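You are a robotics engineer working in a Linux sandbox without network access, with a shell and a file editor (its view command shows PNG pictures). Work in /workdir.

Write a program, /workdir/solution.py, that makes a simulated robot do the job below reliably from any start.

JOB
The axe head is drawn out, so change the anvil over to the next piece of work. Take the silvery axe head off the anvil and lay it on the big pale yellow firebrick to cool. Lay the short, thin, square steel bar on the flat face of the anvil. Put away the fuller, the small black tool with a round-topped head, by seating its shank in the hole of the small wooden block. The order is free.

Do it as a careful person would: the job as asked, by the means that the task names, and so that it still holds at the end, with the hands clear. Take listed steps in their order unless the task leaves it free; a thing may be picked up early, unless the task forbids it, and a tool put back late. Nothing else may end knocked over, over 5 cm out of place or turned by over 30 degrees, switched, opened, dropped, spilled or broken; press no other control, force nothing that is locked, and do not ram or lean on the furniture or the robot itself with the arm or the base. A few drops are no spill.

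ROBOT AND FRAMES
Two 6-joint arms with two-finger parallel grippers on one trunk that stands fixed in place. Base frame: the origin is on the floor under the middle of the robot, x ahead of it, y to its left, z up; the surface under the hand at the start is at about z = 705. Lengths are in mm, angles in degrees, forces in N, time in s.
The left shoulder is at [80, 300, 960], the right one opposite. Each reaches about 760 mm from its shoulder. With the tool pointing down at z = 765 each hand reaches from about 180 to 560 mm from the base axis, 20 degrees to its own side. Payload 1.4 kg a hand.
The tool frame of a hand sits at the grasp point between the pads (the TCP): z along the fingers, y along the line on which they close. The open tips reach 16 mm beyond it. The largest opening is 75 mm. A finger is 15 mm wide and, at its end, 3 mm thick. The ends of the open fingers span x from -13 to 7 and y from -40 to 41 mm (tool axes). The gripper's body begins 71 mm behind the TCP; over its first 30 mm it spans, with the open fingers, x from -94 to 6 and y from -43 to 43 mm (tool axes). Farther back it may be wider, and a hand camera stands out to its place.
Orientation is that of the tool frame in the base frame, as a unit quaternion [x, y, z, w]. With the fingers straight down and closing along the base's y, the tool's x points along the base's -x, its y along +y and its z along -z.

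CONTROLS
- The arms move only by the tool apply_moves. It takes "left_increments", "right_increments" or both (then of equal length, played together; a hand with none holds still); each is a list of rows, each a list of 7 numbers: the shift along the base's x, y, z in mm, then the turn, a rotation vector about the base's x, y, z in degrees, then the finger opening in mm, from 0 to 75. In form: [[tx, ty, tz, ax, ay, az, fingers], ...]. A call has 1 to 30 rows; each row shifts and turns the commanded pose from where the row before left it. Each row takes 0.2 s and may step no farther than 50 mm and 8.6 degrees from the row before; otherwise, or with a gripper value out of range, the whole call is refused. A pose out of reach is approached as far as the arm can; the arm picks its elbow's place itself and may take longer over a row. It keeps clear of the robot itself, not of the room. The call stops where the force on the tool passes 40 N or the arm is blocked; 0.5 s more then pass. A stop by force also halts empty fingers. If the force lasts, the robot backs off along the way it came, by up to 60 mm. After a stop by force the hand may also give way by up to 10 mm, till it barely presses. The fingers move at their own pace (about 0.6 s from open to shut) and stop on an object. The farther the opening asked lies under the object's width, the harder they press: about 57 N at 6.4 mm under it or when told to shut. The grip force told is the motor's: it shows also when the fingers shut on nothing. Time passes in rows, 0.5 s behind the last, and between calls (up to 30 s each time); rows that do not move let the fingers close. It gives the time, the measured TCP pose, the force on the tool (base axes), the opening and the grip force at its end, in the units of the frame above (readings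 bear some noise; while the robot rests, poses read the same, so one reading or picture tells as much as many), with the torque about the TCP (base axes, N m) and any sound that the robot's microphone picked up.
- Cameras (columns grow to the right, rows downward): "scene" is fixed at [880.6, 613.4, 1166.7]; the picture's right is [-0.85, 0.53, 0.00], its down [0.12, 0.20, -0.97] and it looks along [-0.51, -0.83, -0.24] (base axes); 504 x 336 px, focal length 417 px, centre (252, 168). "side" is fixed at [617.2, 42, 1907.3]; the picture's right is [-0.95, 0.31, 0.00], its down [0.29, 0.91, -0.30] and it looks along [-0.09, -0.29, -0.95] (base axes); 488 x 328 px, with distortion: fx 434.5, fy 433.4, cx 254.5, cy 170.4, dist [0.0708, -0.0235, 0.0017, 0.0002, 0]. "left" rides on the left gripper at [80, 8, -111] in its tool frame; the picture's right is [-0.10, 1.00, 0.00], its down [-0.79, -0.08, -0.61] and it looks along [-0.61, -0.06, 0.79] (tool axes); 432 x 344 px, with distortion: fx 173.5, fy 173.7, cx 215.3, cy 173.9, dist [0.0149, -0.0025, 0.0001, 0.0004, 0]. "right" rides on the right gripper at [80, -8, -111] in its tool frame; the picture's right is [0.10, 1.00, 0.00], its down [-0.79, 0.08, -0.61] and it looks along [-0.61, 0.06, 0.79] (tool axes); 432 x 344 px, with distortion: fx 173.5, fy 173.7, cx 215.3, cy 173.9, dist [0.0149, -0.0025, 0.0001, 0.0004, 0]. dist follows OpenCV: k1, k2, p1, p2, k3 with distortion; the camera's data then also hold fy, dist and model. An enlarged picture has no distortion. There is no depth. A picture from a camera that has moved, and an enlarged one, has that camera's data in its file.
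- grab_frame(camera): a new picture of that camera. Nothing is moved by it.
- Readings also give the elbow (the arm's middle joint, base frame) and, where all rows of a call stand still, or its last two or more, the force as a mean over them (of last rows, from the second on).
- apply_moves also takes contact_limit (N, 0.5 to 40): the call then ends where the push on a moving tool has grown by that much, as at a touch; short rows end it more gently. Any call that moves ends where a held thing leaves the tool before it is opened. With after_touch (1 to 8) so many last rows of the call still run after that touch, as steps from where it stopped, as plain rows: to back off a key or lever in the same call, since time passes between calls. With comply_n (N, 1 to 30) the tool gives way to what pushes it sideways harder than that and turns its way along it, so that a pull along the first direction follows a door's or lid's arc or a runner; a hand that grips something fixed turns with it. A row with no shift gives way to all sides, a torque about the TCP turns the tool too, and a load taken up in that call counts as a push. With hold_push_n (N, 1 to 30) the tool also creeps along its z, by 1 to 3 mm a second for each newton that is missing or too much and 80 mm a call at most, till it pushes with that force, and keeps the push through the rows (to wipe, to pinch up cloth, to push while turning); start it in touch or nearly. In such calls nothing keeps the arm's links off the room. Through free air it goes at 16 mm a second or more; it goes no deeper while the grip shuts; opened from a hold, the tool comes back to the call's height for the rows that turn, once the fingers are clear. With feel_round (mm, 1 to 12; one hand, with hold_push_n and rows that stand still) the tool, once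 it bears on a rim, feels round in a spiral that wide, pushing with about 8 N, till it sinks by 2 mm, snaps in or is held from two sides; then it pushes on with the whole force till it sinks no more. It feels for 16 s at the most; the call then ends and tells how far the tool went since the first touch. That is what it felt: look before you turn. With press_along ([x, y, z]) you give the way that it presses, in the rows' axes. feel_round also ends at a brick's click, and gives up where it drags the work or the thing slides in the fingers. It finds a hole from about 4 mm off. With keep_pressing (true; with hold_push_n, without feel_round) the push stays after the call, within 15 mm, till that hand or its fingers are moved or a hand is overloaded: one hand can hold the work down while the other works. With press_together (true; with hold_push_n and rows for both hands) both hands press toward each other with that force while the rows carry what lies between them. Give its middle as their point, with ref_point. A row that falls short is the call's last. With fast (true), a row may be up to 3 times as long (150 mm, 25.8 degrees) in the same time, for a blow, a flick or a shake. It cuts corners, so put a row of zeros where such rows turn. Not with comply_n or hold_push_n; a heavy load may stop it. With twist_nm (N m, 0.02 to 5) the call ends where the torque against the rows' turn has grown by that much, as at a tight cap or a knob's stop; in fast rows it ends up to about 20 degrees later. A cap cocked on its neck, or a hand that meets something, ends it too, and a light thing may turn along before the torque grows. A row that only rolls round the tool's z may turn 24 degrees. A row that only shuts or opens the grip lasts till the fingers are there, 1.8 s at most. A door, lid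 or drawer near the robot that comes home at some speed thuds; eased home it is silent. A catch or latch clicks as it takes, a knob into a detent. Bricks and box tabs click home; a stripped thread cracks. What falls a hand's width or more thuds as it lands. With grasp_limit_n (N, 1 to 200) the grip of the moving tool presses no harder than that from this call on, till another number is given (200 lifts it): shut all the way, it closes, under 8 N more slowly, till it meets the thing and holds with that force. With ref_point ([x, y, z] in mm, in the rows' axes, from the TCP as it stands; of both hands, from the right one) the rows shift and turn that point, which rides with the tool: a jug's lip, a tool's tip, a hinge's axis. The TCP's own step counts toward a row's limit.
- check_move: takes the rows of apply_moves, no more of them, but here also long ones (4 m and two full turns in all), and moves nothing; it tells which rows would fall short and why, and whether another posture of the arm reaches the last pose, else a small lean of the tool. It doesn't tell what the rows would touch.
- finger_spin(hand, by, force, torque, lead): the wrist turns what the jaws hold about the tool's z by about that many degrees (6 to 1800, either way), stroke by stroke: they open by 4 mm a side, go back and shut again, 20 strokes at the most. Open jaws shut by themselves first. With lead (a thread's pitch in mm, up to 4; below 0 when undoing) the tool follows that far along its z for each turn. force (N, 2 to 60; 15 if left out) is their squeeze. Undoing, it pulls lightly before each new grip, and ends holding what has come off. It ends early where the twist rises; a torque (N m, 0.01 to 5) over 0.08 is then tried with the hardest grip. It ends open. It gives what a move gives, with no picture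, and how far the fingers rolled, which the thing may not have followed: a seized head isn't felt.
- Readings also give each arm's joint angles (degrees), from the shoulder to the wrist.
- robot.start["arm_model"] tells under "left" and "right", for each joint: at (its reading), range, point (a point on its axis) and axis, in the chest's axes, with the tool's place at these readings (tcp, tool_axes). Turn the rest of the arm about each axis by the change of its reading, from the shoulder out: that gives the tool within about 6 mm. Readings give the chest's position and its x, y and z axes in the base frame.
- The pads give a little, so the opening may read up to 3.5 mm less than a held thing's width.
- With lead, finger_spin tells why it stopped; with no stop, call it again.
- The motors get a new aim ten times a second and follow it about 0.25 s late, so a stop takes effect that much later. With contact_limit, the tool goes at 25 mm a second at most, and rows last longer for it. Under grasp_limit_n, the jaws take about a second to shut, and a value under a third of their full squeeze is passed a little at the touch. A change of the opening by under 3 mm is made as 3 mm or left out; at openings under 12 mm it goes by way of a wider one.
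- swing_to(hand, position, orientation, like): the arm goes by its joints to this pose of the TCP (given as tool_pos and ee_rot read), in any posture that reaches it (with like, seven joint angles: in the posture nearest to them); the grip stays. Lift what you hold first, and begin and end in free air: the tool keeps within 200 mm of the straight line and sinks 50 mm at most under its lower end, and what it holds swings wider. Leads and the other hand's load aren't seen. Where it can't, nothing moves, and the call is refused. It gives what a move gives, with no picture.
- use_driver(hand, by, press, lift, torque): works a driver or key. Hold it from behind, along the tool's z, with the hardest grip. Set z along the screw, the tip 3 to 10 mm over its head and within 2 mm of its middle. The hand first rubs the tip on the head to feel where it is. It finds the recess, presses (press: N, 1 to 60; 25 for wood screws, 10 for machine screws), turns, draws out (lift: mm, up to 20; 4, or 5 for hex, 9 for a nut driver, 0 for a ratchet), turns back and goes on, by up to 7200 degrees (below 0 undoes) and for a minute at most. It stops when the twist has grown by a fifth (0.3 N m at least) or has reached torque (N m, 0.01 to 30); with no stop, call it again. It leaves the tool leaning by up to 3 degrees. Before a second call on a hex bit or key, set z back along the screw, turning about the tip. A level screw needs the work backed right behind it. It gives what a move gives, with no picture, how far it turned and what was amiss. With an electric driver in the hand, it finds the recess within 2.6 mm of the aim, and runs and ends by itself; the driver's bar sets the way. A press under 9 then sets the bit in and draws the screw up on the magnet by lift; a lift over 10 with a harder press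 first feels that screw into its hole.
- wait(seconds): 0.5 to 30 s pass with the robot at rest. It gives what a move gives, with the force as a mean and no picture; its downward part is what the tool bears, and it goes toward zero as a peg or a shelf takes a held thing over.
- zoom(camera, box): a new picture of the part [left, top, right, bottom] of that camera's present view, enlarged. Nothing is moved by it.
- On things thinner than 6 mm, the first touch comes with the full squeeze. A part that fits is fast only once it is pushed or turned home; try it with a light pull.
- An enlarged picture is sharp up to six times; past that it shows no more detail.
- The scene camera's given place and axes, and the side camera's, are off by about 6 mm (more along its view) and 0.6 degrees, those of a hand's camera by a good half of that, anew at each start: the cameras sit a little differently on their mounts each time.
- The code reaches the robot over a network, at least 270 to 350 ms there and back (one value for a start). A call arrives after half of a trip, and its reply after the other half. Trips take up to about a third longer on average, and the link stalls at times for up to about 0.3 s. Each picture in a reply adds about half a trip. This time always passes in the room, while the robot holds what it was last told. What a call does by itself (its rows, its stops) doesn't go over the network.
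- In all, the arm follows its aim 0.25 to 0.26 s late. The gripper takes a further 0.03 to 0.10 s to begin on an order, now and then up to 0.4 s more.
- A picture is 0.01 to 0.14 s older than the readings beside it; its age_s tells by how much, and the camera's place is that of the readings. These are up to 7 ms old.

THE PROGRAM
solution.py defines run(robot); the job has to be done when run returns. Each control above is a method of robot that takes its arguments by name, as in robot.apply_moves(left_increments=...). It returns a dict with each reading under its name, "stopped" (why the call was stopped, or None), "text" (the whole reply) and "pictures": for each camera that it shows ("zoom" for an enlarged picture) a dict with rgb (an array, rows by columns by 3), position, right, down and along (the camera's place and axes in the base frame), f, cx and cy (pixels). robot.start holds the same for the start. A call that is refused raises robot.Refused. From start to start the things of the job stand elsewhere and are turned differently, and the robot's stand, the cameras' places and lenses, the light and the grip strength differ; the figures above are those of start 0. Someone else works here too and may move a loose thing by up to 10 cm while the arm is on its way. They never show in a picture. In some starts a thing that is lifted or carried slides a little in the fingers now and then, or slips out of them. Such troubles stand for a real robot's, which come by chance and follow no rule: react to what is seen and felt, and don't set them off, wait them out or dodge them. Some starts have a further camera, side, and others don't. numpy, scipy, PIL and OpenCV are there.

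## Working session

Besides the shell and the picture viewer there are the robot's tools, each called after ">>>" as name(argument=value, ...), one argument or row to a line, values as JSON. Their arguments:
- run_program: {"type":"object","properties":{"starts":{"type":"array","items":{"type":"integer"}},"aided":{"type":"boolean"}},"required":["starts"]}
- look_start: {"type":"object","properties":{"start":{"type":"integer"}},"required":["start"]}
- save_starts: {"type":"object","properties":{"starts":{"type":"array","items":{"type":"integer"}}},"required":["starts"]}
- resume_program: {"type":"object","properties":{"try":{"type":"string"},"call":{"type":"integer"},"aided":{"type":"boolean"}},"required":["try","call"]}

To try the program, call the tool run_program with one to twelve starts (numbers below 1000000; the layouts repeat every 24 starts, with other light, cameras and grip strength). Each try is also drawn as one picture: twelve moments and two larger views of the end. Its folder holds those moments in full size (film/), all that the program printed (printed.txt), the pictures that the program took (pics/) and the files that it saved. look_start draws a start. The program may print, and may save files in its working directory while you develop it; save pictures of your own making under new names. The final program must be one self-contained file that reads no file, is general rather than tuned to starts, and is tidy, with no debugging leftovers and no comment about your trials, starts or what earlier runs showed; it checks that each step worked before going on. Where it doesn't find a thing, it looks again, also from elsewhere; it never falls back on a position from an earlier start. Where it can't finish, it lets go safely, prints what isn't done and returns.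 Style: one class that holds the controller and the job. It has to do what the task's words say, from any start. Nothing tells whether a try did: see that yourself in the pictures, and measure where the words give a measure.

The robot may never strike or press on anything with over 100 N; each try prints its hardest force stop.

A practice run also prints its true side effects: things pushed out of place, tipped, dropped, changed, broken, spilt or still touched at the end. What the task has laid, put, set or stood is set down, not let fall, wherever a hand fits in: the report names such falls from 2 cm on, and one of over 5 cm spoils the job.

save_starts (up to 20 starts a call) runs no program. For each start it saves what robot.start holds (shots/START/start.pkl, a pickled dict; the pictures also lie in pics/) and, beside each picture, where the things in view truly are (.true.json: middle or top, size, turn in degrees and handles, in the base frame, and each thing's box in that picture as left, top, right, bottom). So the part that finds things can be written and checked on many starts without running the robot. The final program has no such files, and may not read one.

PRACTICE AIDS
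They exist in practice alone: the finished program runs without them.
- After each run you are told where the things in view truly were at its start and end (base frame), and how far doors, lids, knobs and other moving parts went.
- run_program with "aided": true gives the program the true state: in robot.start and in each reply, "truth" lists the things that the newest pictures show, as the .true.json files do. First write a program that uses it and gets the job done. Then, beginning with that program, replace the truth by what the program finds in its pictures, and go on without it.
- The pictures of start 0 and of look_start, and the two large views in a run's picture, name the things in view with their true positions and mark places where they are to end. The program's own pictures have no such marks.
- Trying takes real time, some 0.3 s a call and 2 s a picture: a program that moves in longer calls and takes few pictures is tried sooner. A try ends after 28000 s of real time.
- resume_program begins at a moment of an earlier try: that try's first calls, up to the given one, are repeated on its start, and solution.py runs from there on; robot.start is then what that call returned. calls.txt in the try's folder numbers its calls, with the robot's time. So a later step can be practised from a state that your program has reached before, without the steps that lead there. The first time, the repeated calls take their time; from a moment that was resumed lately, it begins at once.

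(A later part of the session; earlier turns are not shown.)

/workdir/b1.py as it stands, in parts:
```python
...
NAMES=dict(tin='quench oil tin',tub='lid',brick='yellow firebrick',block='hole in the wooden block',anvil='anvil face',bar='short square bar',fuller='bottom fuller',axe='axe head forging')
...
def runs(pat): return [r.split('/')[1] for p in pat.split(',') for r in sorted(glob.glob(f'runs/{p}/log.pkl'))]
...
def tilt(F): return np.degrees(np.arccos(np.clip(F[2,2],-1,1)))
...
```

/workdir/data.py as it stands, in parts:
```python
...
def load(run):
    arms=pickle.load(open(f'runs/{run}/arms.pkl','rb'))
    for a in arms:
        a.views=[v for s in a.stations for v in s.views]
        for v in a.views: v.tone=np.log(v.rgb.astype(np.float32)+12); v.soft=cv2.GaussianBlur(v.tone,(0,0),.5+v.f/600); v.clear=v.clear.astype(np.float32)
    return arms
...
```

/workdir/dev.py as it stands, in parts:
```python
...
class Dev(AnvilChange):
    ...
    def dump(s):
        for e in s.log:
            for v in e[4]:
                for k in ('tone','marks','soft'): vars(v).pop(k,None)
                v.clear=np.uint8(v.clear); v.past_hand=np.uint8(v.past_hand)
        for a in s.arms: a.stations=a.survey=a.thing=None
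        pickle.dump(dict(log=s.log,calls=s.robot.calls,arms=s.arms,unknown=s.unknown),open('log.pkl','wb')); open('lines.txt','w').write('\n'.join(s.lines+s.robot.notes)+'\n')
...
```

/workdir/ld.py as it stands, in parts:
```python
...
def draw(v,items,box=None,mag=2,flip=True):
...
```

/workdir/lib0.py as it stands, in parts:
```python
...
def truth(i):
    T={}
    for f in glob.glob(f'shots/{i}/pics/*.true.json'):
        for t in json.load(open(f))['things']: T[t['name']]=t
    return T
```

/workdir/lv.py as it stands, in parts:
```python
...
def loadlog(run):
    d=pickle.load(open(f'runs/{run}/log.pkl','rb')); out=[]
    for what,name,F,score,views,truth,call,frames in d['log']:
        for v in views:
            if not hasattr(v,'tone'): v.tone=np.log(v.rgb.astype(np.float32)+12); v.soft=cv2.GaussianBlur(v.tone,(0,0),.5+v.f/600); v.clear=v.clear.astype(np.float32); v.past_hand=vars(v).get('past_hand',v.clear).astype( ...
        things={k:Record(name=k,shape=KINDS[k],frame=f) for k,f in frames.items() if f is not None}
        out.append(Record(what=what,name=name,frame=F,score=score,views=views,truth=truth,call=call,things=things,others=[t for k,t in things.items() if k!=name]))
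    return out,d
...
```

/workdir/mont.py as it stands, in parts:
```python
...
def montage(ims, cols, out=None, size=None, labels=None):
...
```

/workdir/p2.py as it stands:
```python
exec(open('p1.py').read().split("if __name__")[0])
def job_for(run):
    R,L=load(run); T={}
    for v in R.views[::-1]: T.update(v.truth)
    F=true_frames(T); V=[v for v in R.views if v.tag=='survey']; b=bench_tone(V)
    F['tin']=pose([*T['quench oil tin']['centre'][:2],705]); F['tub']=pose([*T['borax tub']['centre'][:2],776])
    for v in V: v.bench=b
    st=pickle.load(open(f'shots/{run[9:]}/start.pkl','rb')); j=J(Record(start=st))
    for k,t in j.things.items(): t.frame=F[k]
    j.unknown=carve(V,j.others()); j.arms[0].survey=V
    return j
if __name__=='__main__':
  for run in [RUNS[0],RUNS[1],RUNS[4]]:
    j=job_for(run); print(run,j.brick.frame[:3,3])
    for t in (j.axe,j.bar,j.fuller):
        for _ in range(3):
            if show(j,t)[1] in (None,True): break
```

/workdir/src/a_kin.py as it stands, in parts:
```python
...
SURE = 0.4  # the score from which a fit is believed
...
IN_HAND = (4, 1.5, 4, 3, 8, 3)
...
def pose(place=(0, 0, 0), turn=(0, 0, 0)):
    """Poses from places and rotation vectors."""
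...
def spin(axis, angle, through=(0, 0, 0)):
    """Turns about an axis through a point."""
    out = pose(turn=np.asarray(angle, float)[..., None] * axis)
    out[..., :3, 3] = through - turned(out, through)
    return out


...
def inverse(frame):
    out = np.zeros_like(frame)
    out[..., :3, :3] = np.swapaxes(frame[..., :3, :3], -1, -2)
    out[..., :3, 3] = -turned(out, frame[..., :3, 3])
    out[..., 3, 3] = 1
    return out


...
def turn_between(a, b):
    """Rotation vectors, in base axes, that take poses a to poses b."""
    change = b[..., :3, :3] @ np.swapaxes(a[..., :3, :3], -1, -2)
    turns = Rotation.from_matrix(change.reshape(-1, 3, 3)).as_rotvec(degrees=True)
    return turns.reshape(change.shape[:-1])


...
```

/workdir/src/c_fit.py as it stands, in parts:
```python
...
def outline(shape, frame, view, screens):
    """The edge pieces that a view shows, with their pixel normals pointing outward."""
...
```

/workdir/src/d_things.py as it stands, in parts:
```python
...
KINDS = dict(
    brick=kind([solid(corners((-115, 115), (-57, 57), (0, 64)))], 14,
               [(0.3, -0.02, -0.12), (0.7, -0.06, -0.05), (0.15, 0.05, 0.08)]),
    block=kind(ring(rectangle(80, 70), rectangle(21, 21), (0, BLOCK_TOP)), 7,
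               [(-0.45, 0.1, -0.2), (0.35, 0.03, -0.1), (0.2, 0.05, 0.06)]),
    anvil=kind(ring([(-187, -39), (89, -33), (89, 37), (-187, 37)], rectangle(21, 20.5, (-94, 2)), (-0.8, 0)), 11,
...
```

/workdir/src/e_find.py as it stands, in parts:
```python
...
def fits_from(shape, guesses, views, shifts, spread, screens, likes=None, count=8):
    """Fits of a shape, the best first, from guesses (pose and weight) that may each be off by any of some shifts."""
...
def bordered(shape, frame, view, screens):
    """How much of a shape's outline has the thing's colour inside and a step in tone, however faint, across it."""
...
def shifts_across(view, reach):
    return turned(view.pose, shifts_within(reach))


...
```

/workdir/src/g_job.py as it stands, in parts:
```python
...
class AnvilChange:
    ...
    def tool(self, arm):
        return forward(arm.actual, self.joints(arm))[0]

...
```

View /workdir/runs/033_start75/film.png

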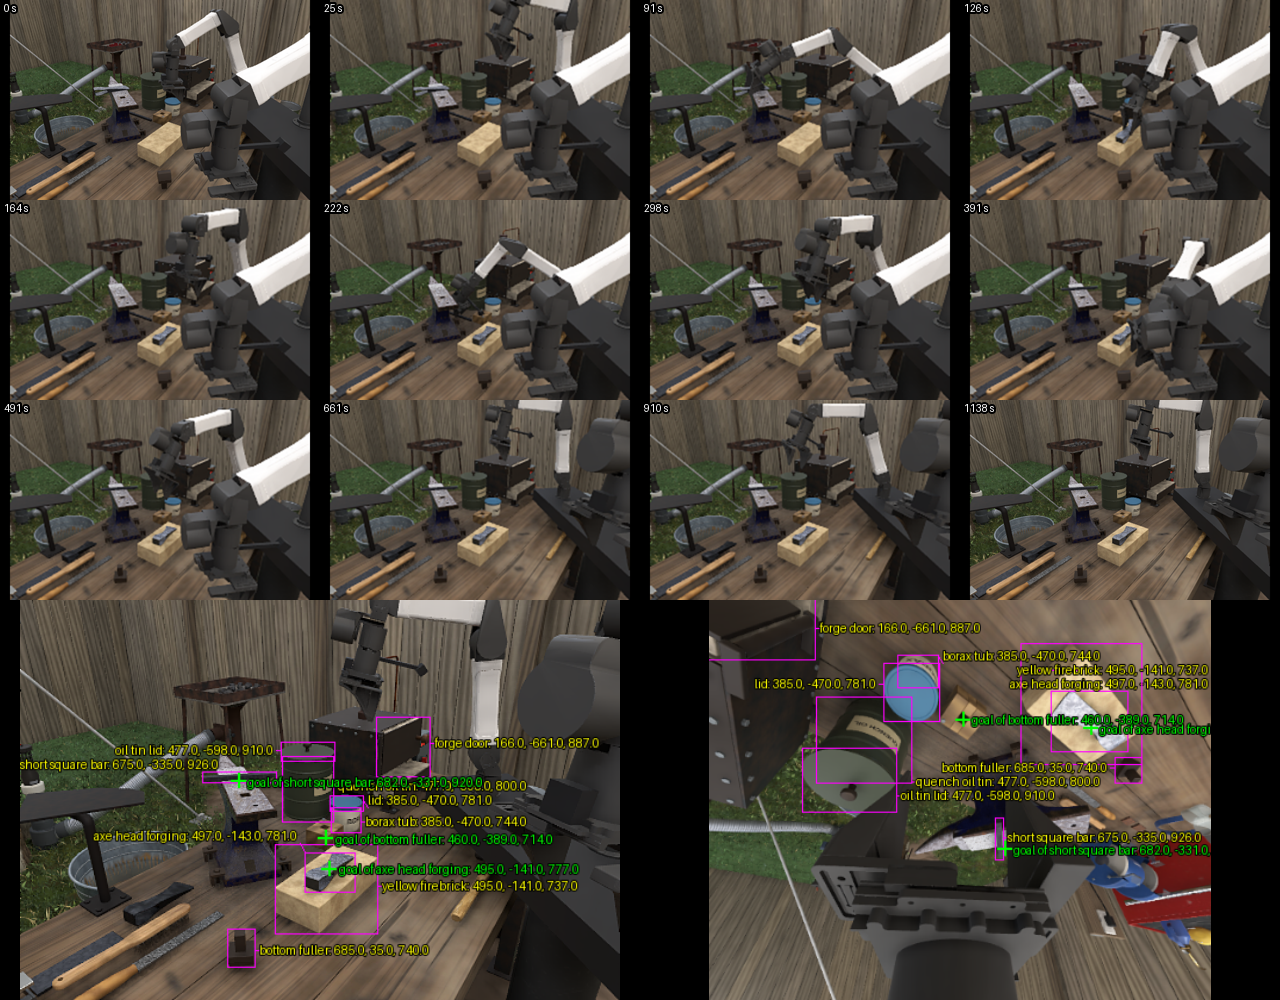

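```bash
cd /workdir && python lv.py 033_start74 38:held 42:held 45:held 60:held 34:recognise 50:recognise 033_start75 130:find && cat q1.py q2.py
```

```text
# collect in-hand sequences
exec(open('b1.py').read().split("\nif __name__")[0])
seqs=[]
for r in runs('02[2-9]_*,03*'):
    try: log,d=loadlog(r)
    except Exception as x: print(r,x); continue
    cur=None
    for e in log:
        if e.what.startswith('plan'): arm=d['arms'][int('left' in e.what)]; cur=None
        if e.what=='grasp': cur=[]; seqs.append((r,e.name,cur))
        if e.what=='held' and cur is not None:
            v=e.views[0]; tool=v.pose@inverse(v.mount@pose(arm.error[12:15],arm.error[15:])); back=inverse(tool)
            w=Record(rgb=v.rgb,f=v.f,centre=v.centre,pose=back@v.pose,clear=np.uint8(v.past_hand),bench=v.bench)
            cur.append(Record(call=e.call,view=w,tool=tool,held=back@e.frame,screens=[(t.name,back@t.frame) for t in e.others],truth=e.truth.get(NAMES[e.name])))
seqs=[s for s in seqs if len(s[2])>1]; pickle.dump(seqs,open('/tmp/seqs.pkl','wb')); print(len(seqs),sum(len(s[2]) for s in seqs),[(n,sum(len(s[2]) for s in seqs if s[1]==n)) for n in ('axe','bar','fuller')])
exec(open('b1.py').read().split("\nif __name__")[0])
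np.set_printoptions(precision=1,suppress=True,linewidth=200)
seqs=pickle.load(open('/tmp/seqs.pkl','rb'))
def bordered(shape, frame, view, screens):
    edge = outline(shape, frame, view, screens)
    across = edge.normals * np.maximum(1.0 * edge.scale, 1.5)[:, None]
    step = ((sample(view.soft, edge.pixels - across) - sample(view.soft, edge.pixels + across)) ** 2).sum(-1)
    return weakest_side(edge, step / (step + 0.06 ** 2) * np.sqrt(sample(likeness(view, shape.colour), edge.pixels - 1.5*across)))
for r,name,seq in seqs:
    if name not in sys.argv[1:]: continue
    sh=KINDS[name]; print(r,name); held=None
    for s in seq:
        v=s.view; v.tone=np.log(v.rgb.astype(np.float32)+12); v.soft=cv2.GaussianBlur(v.tone,(0,0),.5+v.f/600); v.clear=np.float32(v.clear)
        scr=[Record(shape=KINDS[n],frame=f) for n,f in s.screens]
        if held is None: held=s.held; print('  first',s.call,round(bordered(sh,held,v,scr),2)); continue
        kept=fit_pose(sh,held,[v],np.array(IN_HAND)/2,(1.5,1),scr); best=fit_in_hand(sh,held,v,scr)
        b=[bordered(sh,f,v,scr) for f in (held,kept,best)]
        ch=lambda f: f"{(f-held)[:3,3]} {turn_between(held,f)[1]:.1f} dt {tilt(s.tool@f)-s.truth['tilt']:.1f}"
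        keep=b[1]>0.9*b[2]
        if np.linalg.norm((kept-best)[:3,3])>1.5 or abs(turn_between(kept,best)[1])>2.5: print('  ',s.call,np.round(np.array(b)*100),'kept',ch(kept),'| best',ch(best),'KEEP' if keep else 'BEST')
        held=kept if keep else best
```

View /workdir/pics/a.png

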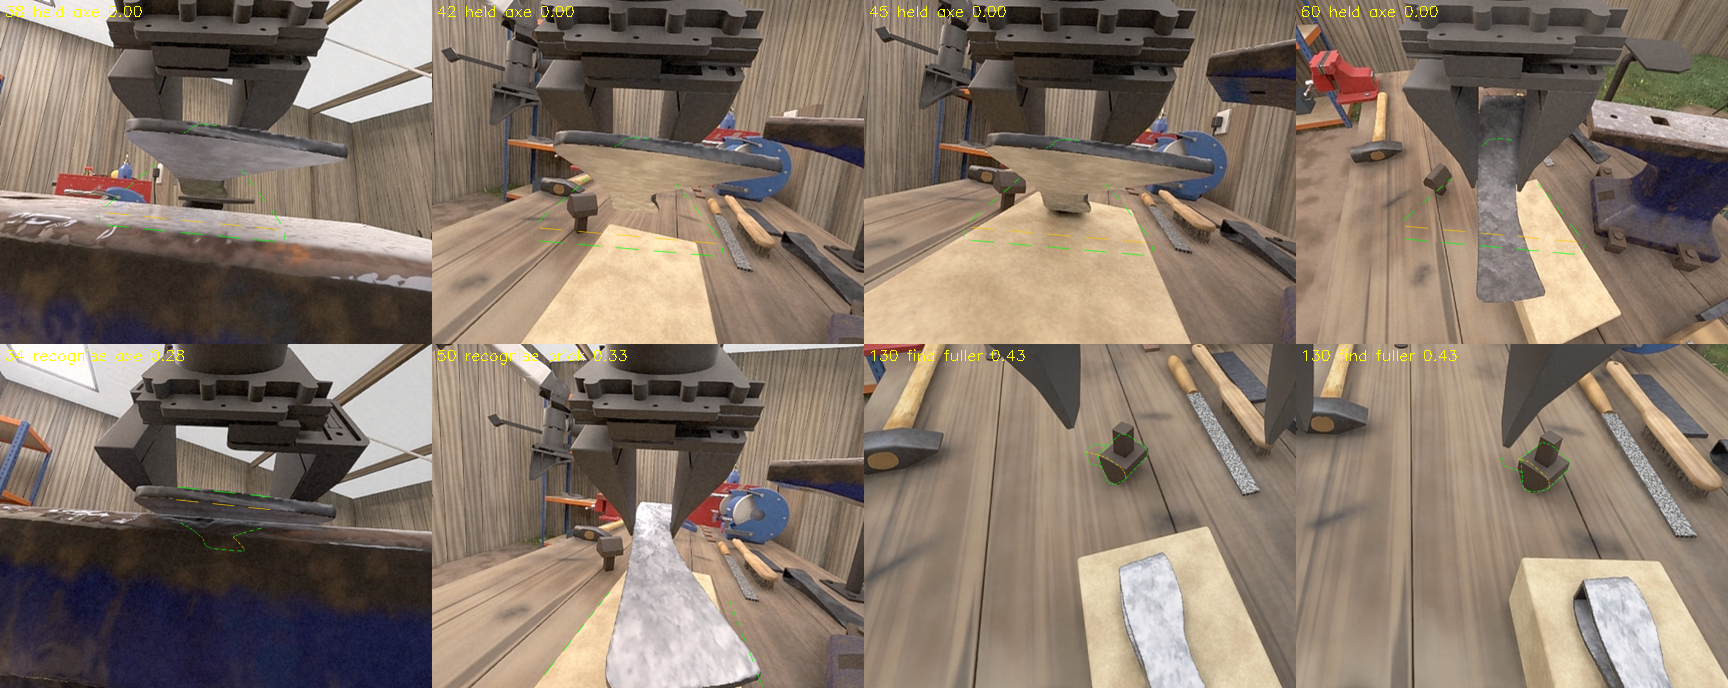

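```bash
cd /workdir && cat b1.py | head -40; cat p11.py; cat p1.py | head -60; nproc
```

```text
# replay logged finds:  python b1.py [glob] [-v]
exec(open('lv.py').read().split("if __name__")[0]); exec(open('src/g_job.py').read())
NAMES=dict(tin='quench oil tin',tub='lid',brick='yellow firebrick',block='hole in the wooden block',anvil='anvil face',bar='short square bar',fuller='bottom fuller',axe='axe head forging')
class J(AnvilChange):
    def report(s,*a): pass
ST=pickle.load(open('shots/3/start.pkl','rb'))
def runs(pat): return [r.split('/')[1] for p in pat.split(',') for r in sorted(glob.glob(f'runs/{p}/log.pkl'))]
def job_at(e):
    j=J(Record(start=ST))
    for k,t in e.things.items(): j.things[k].frame=t.frame
    return j
def tilt(F): return np.degrees(np.arccos(np.clip(F[2,2],-1,1)))
if __name__=='__main__':
    S={}; ims=[]; only=[a for a in sys.argv[2:] if a in NAMES]
    for r in runs(sys.argv[1]):
        log,_=loadlog(r); seen=set(); touched=set()
        for e in log:
            if e.what=='grasp': touched.add(e.name)
            if e.what not in('find','survey') or (e.call,e.name) in seen or e.name in('block','anvil') or only and e.name not in only: continue
            seen.add((e.call,e.name)); j=job_at(e); t=j.things[e.name]; t.touched=e.name in touched; T=e.truth.get(NAMES[e.name])
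            if T is None: continue
            c=np.array(T['centre']); near=None
            if e.what=='find':
                v=e.views[-1]; d=unit(v.pose[:3,2]); p=project(v,c)
                if not all(sample(v.clear,project(v,c))>.5 for v in e.views[-1:]): continue
                near=c+[8,-8,0]
            f=j.sightings(t,e.views,near); ok=[x for x in f if np.linalg.norm((x.middle-c)[:2])<(12 if near is not None else 28) and abs(x.middle[2]-c[2])<13 and (e.name!='fuller' or abs(tilt(x.frame)-T['tilt'])<12)]
            good=max([x.score for x in ok],default=0); bad=max([x.score for x in f if all(x is not o for o in ok)],default=0)
            S.setdefault((e.what,e.name),[]).append((good,bad))
            if good<.45 and e.name!='tin' or bad>good-.08:
                print(r,e.call,e.what,e.name,f'good {good:.2f} bad {bad:.2f}',f[0].middle-c if f else '',f'tilt {tilt(f[0].frame):.0f}/{T["tilt"]}' if f else '')
                if near is not None and f: e.score=f[0].score; ims.append(pic(e,-1,1.8,f[0].frame))
    for k,v in S.items(): v=np.array(v); print(k,len(v),'good',np.percentile(v[:,0],[0,10,50]),'bad',np.percentile(v[:,1],[50,90,100]))
    if ims: montage(ims[:15],5,'pics/a.png')
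# moved / toppled fuller
exec(open('p2.py').read().split("\nif __name__")[0])
np.set_printoptions(precision=0,suppress=True,linewidth=200)
rng=np.random.default_rng(int(sys.argv[1])); N=int(sys.argv[2])
for run in [RUNS[int(a)] for a in sys.argv[3:]]:
    j=job_for(run); j.axe.frame=j.brick.frame@pose(64*Z); j.bar.frame=j.anvil.frame@pose(6*Z,90*Z); t=j.fuller; F0=t.frame; n=0; sh=t.shape
    G=np.concatenate([sh.grasps]); print(run,F0[:3,3])
    while n<N:
        r=rng.uniform(40,125); p=F0[:3,3]*(X+Y)+705*Z+turned(spin(Z,rng.uniform(-100,100)),r*X); i=rng.choice([0,1,1,1,2,3,5]); yaw=rng.random()*360
        F=pose(p,yaw*Z)@sh.rests[i]
        if room_at(j.others(t),placed(F,sh.corners),NO_FLOOR).min()<3: continue
        n+=1; t.frame=F; T=skewed_grasps(t); c=np.array([j.strain(a,t,T) for a in j.arms]).min(-1)+sh.skew_costs
        k=np.unravel_index(c.argmin(),c.shape); sk=list(product([0], (0, -14, 14), (0, -18, 18, -36, 36, -54, 54)))
        print(p[:2],'rest',i,'yaw',round(yaw),'plain',c[:,0],'best',round(c.min(),1) if c.min()<99 else 'NONE',k[0],sk[k[1]],flush=True)
# offline planner check
exec(open('data.py').read()); exec(open('src/g_job.py').read())
class J(AnvilChange):
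    def report(s,*a): pass
def lean(T): return f'{T[:3,3].round()} lean {np.degrees(np.arccos(-T[2,2])):.0f} head {np.degrees(np.arctan2(T[1,2],T[0,2])):.0f}'
def job_for(run):
    R,L=load(run); F=true_frames(R.views[-1].truth); F['fuller']=true_frames(R.views[0].truth)['fuller']; V=[v for v in R.views if v.tag=='survey']
    b=bench_tone(V)
    for v in V: v.bench=b
    st=pickle.load(open(f'shots/{run[9:]}/start.pkl','rb')); j=J(Record(start=st))
    for k,t in j.things.items(): t.frame=F[k]
    j.unknown=carve(V,j.others()); j.arms[0].survey=V
    return j
def show(j,t):
    t0=time.time(); s=j.plan(t)
    if s is None: print(t.name,'NO PLAN'); return None,None
    s.grasp=s.approach; a=s.arm; a.held=inverse(s.grasp); a.thing=t; F=t.frame; t.frame=None; a.q=backward(a,F@s.grasp); G,final=j.destination(s,False); a.thing=None
    print(f'{t.name} {a.name} cost {s.cost:.1f} w{s.width} pick {lean(F@s.grasp)} q{backward(a,F@s.grasp).round()} -> {"GOAL" if final else "stop"} {lean(G@s.grasp)} q{backward(a,G@s.grasp).round()} tilt {np.degrees(np.arccos(G[2,2].clip(-1,1))):.0f} {time.time()-t0:.1f}s')
    t.frame=G; return s,final
if __name__=='__main__':
  for run in [RUNS[0],RUNS[1],RUNS[4]]:
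    j=job_for(run); print(run,j.brick.frame[:3,3])
    for t in (j.axe,j.bar,j.fuller):
        for _ in range(3):
            if show(j,t)[1] in (None,True): break
2
```

```bash
cd /workdir && for r in runs/029_* runs/03[013]_*; do grep -H ' held  *axe' $r/lines.txt | sed -e 's/  */ /g' -e 's/runs.//' -e 's/.lines.txt//' | awk '{print}' ; done | python -c "
import sys,re
for l in sys.stdin:
    m=re.match(r'(\S+): ?(\d+) .*? tilt (\d+) s .*?true yaw \S+ tilt (\d+) ch (.*)',l)
    if m and (abs(int(m[3])-int(m[4]))>5): print(m[1],m[2],'fit',m[3],'true',m[4],m[5])
"; grep -h ' held  *axe' runs/029_*/lines.txt runs/03[013]_*/lines.txt | wc -l
```

```text
033_start74 38 fit 23 true 3 [-8.6 -0.2 -6.2] [ 0.3 -24.3 3. ]
033_start74 42 fit 2 true 23 [-0. -0.2 -0.1] [-0.1 0.4 -0.7]
033_start74 45 fit 5 true 19 [ 0.4 -0. 0.9] [-0. 0.6 -0.1]
033_start74 60 fit 36 true 45 [ 0.4 -0. 0.4] [-0.1 0.1 0.2]
66
```

```bash
cd /workdir && cat > q3.py <<'E'
# collect axe in-hand looks incl. the pose before the fit
exec(open('b1.py').read().split("\nif __name__")[0])
out=[]
for r in runs(sys.argv[1]):
    try: log,d=loadlog(r)
    except Exception as x: print(r,x); continue
    L=open(f'runs/{r}/lines.txt').read().split('\n'); prev=None
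    for e in log:
        if e.what.startswith('plan'): arm=d['arms'][int('left' in e.what)]; prev=None
        if e.what=='held':
            v=e.views[0]; tool=v.pose@inverse(v.mount@pose(arm.error[12:15],arm.error[15:])); back=inverse(tool)
            l=[l for l in L if l.split()[:1]==[str(e.call)] and ' held ' in l][0]
            import re
            ch=np.array(re.sub(r'[\[\]]',' ',l.split(' ch ')[1]).split(),float)
            w=Record(rgb=v.rgb,f=v.f,centre=v.centre,pose=back@v.pose,clear=np.uint8(v.past_hand),bench=v.bench)
            out.append(Record(run=r,name=e.name,first=prev is None,call=e.call,view=w,tool=tool,held=back@e.frame,ch=ch,screens=[(t.name,back@t.frame) for t in e.others],truth=e.truth.get(NAMES[e.name]))); prev=1
pickle.dump(out,open('/tmp/helds.pkl','wb')); print(len(out))
E
grep -n "report(\"held\"" src/g_job.py; grep -n -B6 -A3 "report(\"held\"" src/g_job.py; python q3.py '029_*,03[013]_*'
```

```text
367:        self.report("held", arm.thing, Record(frame=self.carried(arm), score=0, change=arm.held @ inverse(before)), [view])
361-        """Measure how the thing sits in the fingers."""
362-        shape, back = arm.thing.shape, inverse(self.tool(arm))
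363-        view = view or self.look(arm, placed(self.carried(arm), shape.middle), shape.size.max() + 60)
364-        in_hand = Record(**{**vars(view), "pose": back @ view.pose, "clear": view.past_hand})
365-        before = arm.held  # DEV
366-        arm.held = fit_in_hand(shape, arm.held, in_hand, [Record(shape=t.shape, frame=back @ t.frame) for t in self.others()])
367:        self.report("held", arm.thing, Record(frame=self.carried(arm), score=0, change=arm.held @ inverse(before)), [view])
368-
369-    # ------------------------------------------------------------ planning
370-
312
```

```bash
cd /workdir && cat > q4.py <<'E'
exec(open('b1.py').read().split("\nif __name__")[0])
np.set_printoptions(precision=1,suppress=True,linewidth=200)
H=pickle.load(open('/tmp/helds.pkl','rb'))
def prep(s):
    v=s.view; v.tone=np.log(v.rgb.astype(np.float32)+12); v.soft=cv2.GaussianBlur(v.tone,(0,0),.5+v.f/600); v.clear=np.float32(v.clear)
    return v,[Record(shape=KINDS[n],frame=f) for n,f in s.screens],inverse(pose(s.ch[:3],s.ch[3:]))@s.held
def cands(shape,held,view,screens):
    guesses=[(spin(Y, turn) @ held, 1) for turn in range(-80, 81, 8)]; out=[]
    for fit in fits_from(shape, guesses, [view], shifts_across(view, 12) * (X + Z), IN_HAND, screens, count=40):
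        edge, slide = outline(shape, fit.frame, view, screens), fit.frame @ inverse(held)
        moved = np.linalg.norm(turn_between(held, fit.frame)) + 3 * np.linalg.norm(slide[:3, 3])
        out.append(((fit.score - 0.35) * (edge.lengths @ edge.rim) - 15 * np.log1p(moved / 15),fit.score,edge.lengths@edge.rim,moved,fit.frame))
    return sorted(out,key=lambda o:-o[0])
if __name__=='__main__':
  ims=[]
  for s in H:
    if s.name!='axe' or not s.first: continue
    v,scr,held=prep(s); sh=KINDS['axe']; c=cands(sh,held,v,scr)[0]
    print(s.run,s.call,'ev %.0f score %.2f rim %.0f moved %.0f'%c[:4],'turn %.0f'%turn_between(held,c[4])[1],'bord %.2f %.2f'%(bordered(sh,held,v,scr),bordered(sh,c[4],v,scr)),'tilt before %.0f true %s'%(tilt(s.tool@held),s.truth['tilt']),flush=True)
    ims.append(cv2.resize(draw(v,[(sh,held)],None),(324,258)))
  montage(ims[-24:],6,'pics/a.png')
E
python q4.py
```

```text
029_start41 30 ev 45 score 0.72 rim 145 moved 11 turn 1 bord 0.77 0.84 tilt before 1 true 1
029_start42 29 ev 2 score 0.45 rim 135 moved 18 turn -3 bord 0.63 0.77 tilt before 2 true 2
029_start43 36 ev 11 score 0.48 rim 151 moved 12 turn 3 bord 0.62 0.68 tilt before 3 true 3
029_start44 31 ev -18 score 0.37 rim 77 moved 39 turn -6 bord 0.47 0.58 tilt before 1 true 1
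029_start45 36 ev 26 score 0.68 rim 102 moved 10 turn 1 bord 0.81 0.95 tilt before 1 true 1
029_start46 29 ev 4 score 0.50 rim 153 moved 39 turn -9 bord 0.60 0.59 tilt before 3 true 3
029_start47 29 ev 8 score 0.53 rim 146 moved 35 turn -5 bord 0.60 0.58 tilt before 2 true 2
029_start49 36 ev 40 score 0.68 rim 134 moved 6 turn 0 bord 0.84 0.85 tilt before 1 true 1
031_start26 29 ev 19 score 0.72 rim 97 moved 31 turn -7 bord 0.71 0.75 tilt before 1 true 2
031_start27 42 ev 3 score 0.49 rim 150 moved 32 turn -8 bord 0.67 0.77 tilt before 3 true 3
031_start28 42 ev -0 score 0.42 rim 125 moved 13 turn 1 bord 0.58 0.68 tilt before 3 true 3
031_start29 29 ev 2 score 0.52 rim 77 moved 16 turn 0 bord 0.42 0.71 tilt before 3 true 3
031_start30 30 ev 22 score 0.56 rim 195 moved 35 turn 9 bord 0.75 0.80 tilt before 1 true 1
031_start31 29 ev 6 score 0.51 rim 97 moved 13 turn 1 bord 0.47 0.79 tilt before 3 true 3
031_start32 29 ev 35 score 0.68 rim 149 moved 22 turn -5 bord 0.67 0.58 tilt before 3 true 3
031_start33 29 ev 32 score 0.65 rim 148 moved 20 turn 6 bord 0.76 0.92 tilt before 0 true 1
031_start34 29 ev -2 score 0.47 rim 119 moved 29 turn -5 bord 0.45 0.83 tilt before 2 true 2
031_start35 29 ev 0 score 0.39 rim 130 moved 6 turn 1 bord 0.70 0.66 tilt before 2 true 2
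031_start36 29 ev 4 score 0.48 rim 108 moved 15 turn -3 bord 0.64 0.84 tilt before 1 true 1
031_start37 29 ev 25 score 0.62 rim 142 moved 20 turn -7 bord 0.34 0.63 tilt before 3 true 2
033_start64 31 ev 12 score 0.57 rim 143 moved 38 turn -1 bord 0.38 0.68 tilt before 2 true 2
033_start65 33 ev 23 score 0.59 rim 160 moved 24 turn 7 bord 0.81 0.90 tilt before 1 true 1
033_start66 29 ev 15 score 0.57 rim 99 moved 9 turn 2 bord 0.84 0.95 tilt before 1 true 1
033_start67 29 ev 5 score 0.45 rim 127 moved 10 turn 2 bord 0.60 0.67 tilt before 3 true 3
033_start68 29 ev 11 score 0.59 rim 97 moved 18 turn -3 bord 0.58 0.82 tilt before 1 true 1
033_start69 29 ev 21 score 0.63 rim 100 moved 9 turn 1 bord 0.79 0.85 tilt before 1 true 1
033_start70 31 ev 18 score 0.58 rim 140 moved 25 turn -8 bord 0.69 0.61 tilt before 3 true 3
033_start71 29 ev 44 score 0.69 rim 143 moved 6 turn 0 bord 0.92 0.67 tilt before 2 true 1
033_start72 50 ev 12 score 0.69 rim 93 moved 41 turn -7 bord 0.41 0.80 tilt before 1 true 1
033_start73 33 ev 11 score 0.54 rim 110 moved 15 turn -3 bord 0.63 0.82 tilt before 3 true 2
033_start74 38 ev 6 score 0.45 rim 135 moved 9 turn 3 bord 0.51 0.65 tilt before 2 true 3
033_start75 29 ev 16 score 0.54 rim 136 moved 14 turn -9 bord 0.29 0.59 tilt before 3 true 2
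```

View /workdir/pics/a.png

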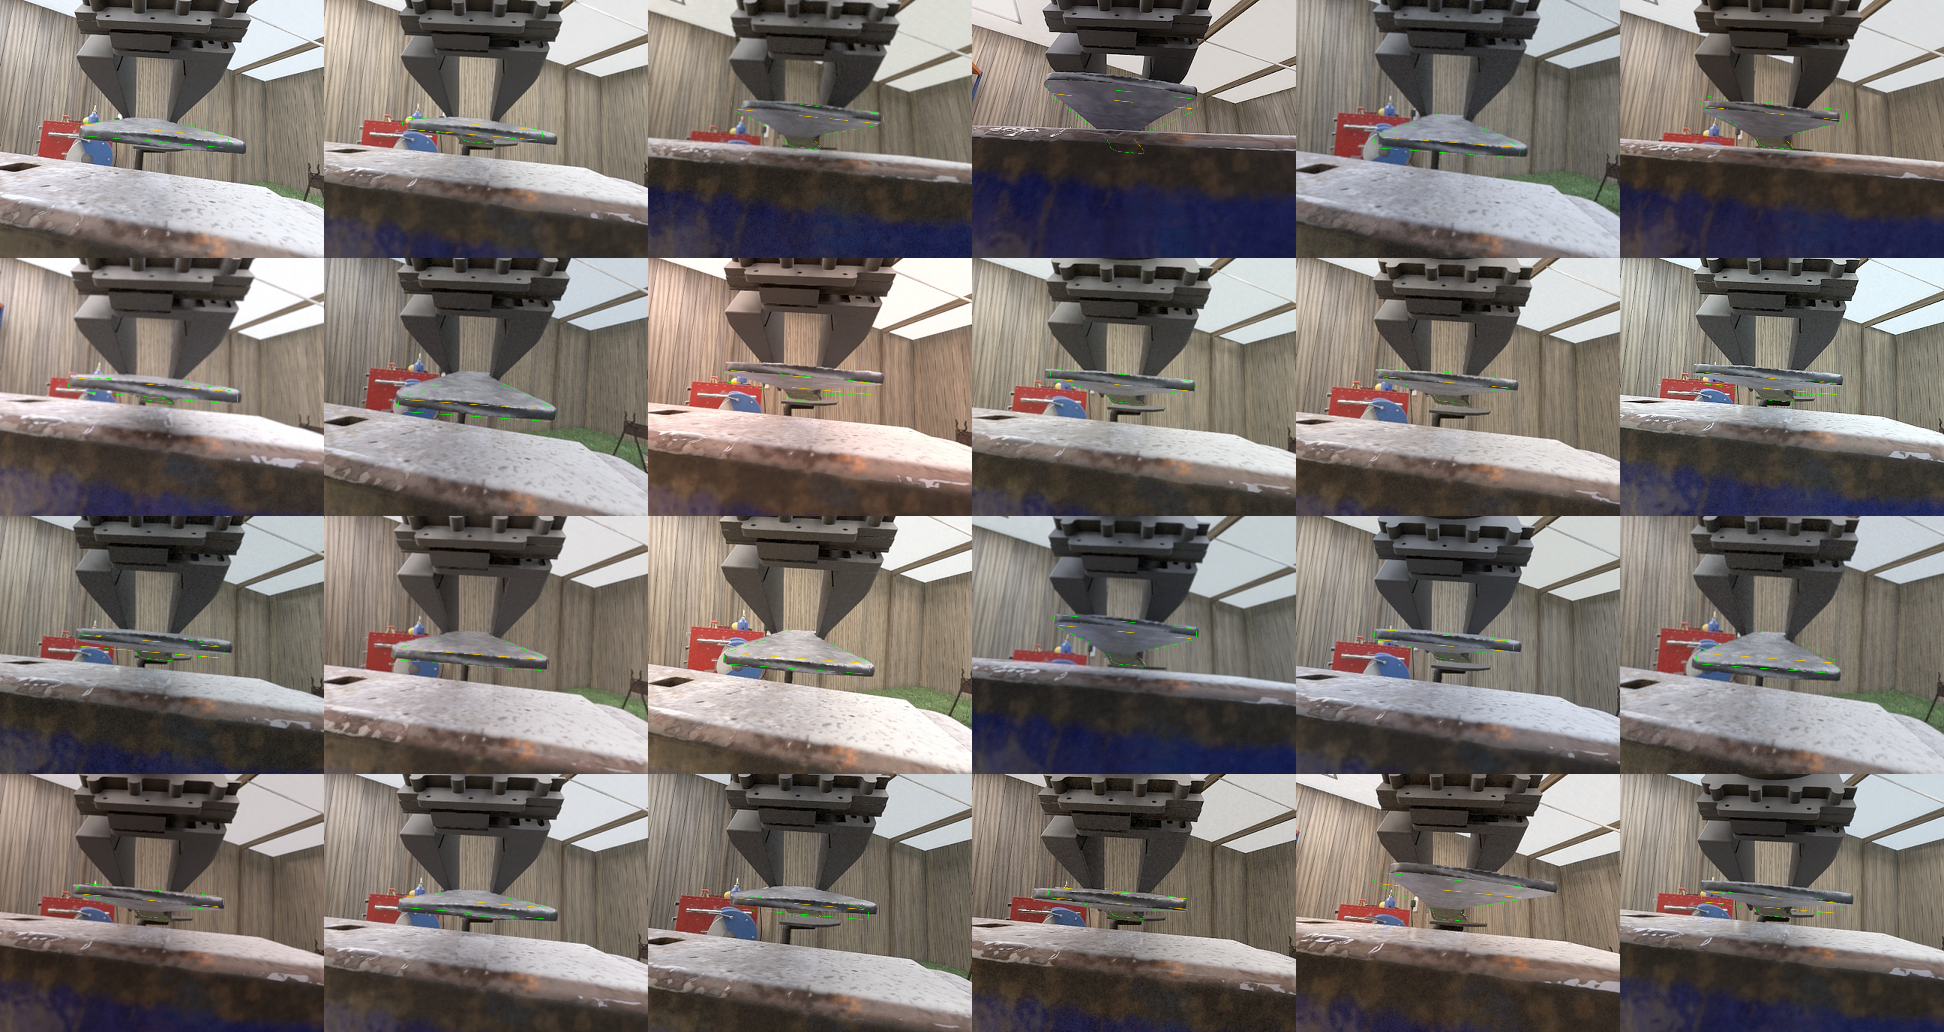

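```bash
cd /workdir && cat > q5.py <<'E'
exec(open('q4.py').read().split("\nif __name__")[0])
sh=KINDS['axe']; ev=[]
for s in H:
    if s.name!='axe': continue
    v,scr,held=prep(s)
    if s.run=='033_start74':
        if s.first: h74=held
        held=h74
    C=cands(sh,held,v,scr); far=[c for c in C if abs(turn_between(held,c[4])[1])>13 and c[1]>SURE]
    if far and far[0][0]>-8: c=far[0]; print(s.run,s.call,s.first,'far ev %.0f score %.2f rim %.0f moved %.0f'%c[:4],'turn %.0f'%turn_between(held,c[4])[1],'best ev %.0f'%C[0][0],'bord %.2f %.2f'%(bordered(sh,held,v,scr),bordered(sh,c[4],v,scr)),flush=True)
# the real pivot
log,d=loadlog('033_start74'); arm=d['arms'][0]
for e in log:
    if e.call==50 and e.what=='recognise':
        v=e.views[0]; tool=v.pose@inverse(v.mount@pose(arm.error[12:15],arm.error[15:])); back=inverse(tool); w=Record(**{**vars(v),'pose':back@v.pose,'clear':v.past_hand})
        scr=[Record(shape=t.shape,frame=back@t.frame) for t in e.things.values()]
        for c in cands(sh,h74,w,scr)[:3]: print('pivot ev %.0f score %.2f rim %.0f moved %.0f'%c[:4],'turn %.0f'%turn_between(h74,c[4])[1],e.truth[NAMES['axe']]['tilt'],tilt(tool@c[4]))
E
python q5.py
```

```text
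029_start43 36 True far ev -4 score 0.44 rim 140 moved 31 turn -16 best ev 11 bord 0.62 0.57
029_start43 40 False far ev 4 score 0.55 rim 104 moved 33 turn -14 best ev 16 bord 0.40 0.59
029_start45 40 False far ev -7 score 0.46 rim 137 moved 54 turn -14 best ev 26 bord 0.94 0.50
029_start47 33 False far ev 15 score 0.53 rim 169 moved 25 turn 13 best ev 32 bord 0.35 0.62
031_start32 29 True far ev 1 score 0.51 rim 149 moved 54 turn -15 best ev 35 bord 0.67 0.57
031_start37 29 True far ev -3 score 0.43 rim 141 moved 25 turn -14 best ev 25 bord 0.34 0.49
033_start70 35 False far ev 4 score 0.52 rim 128 moved 37 turn -14 best ev 31 bord 0.47 0.59
033_start71 33 False far ev -3 score 0.46 rim 138 moved 38 turn -14 best ev 71 bord 0.32 0.71
033_start74 38 True far ev 4 score 0.54 rim 148 moved 57 turn -24 best ev 6 bord 0.51 0.75
pivot ev -21 score 0.28 rim 123 moved 19 turn -2 11 19.283601323400156
pivot ev -24 score 0.23 rim 79 moved 25 turn 23 11 43.61396054576486
pivot ev -27 score 0.21 rim 63 moved 34 turn 7 11 28.035807646805665
```

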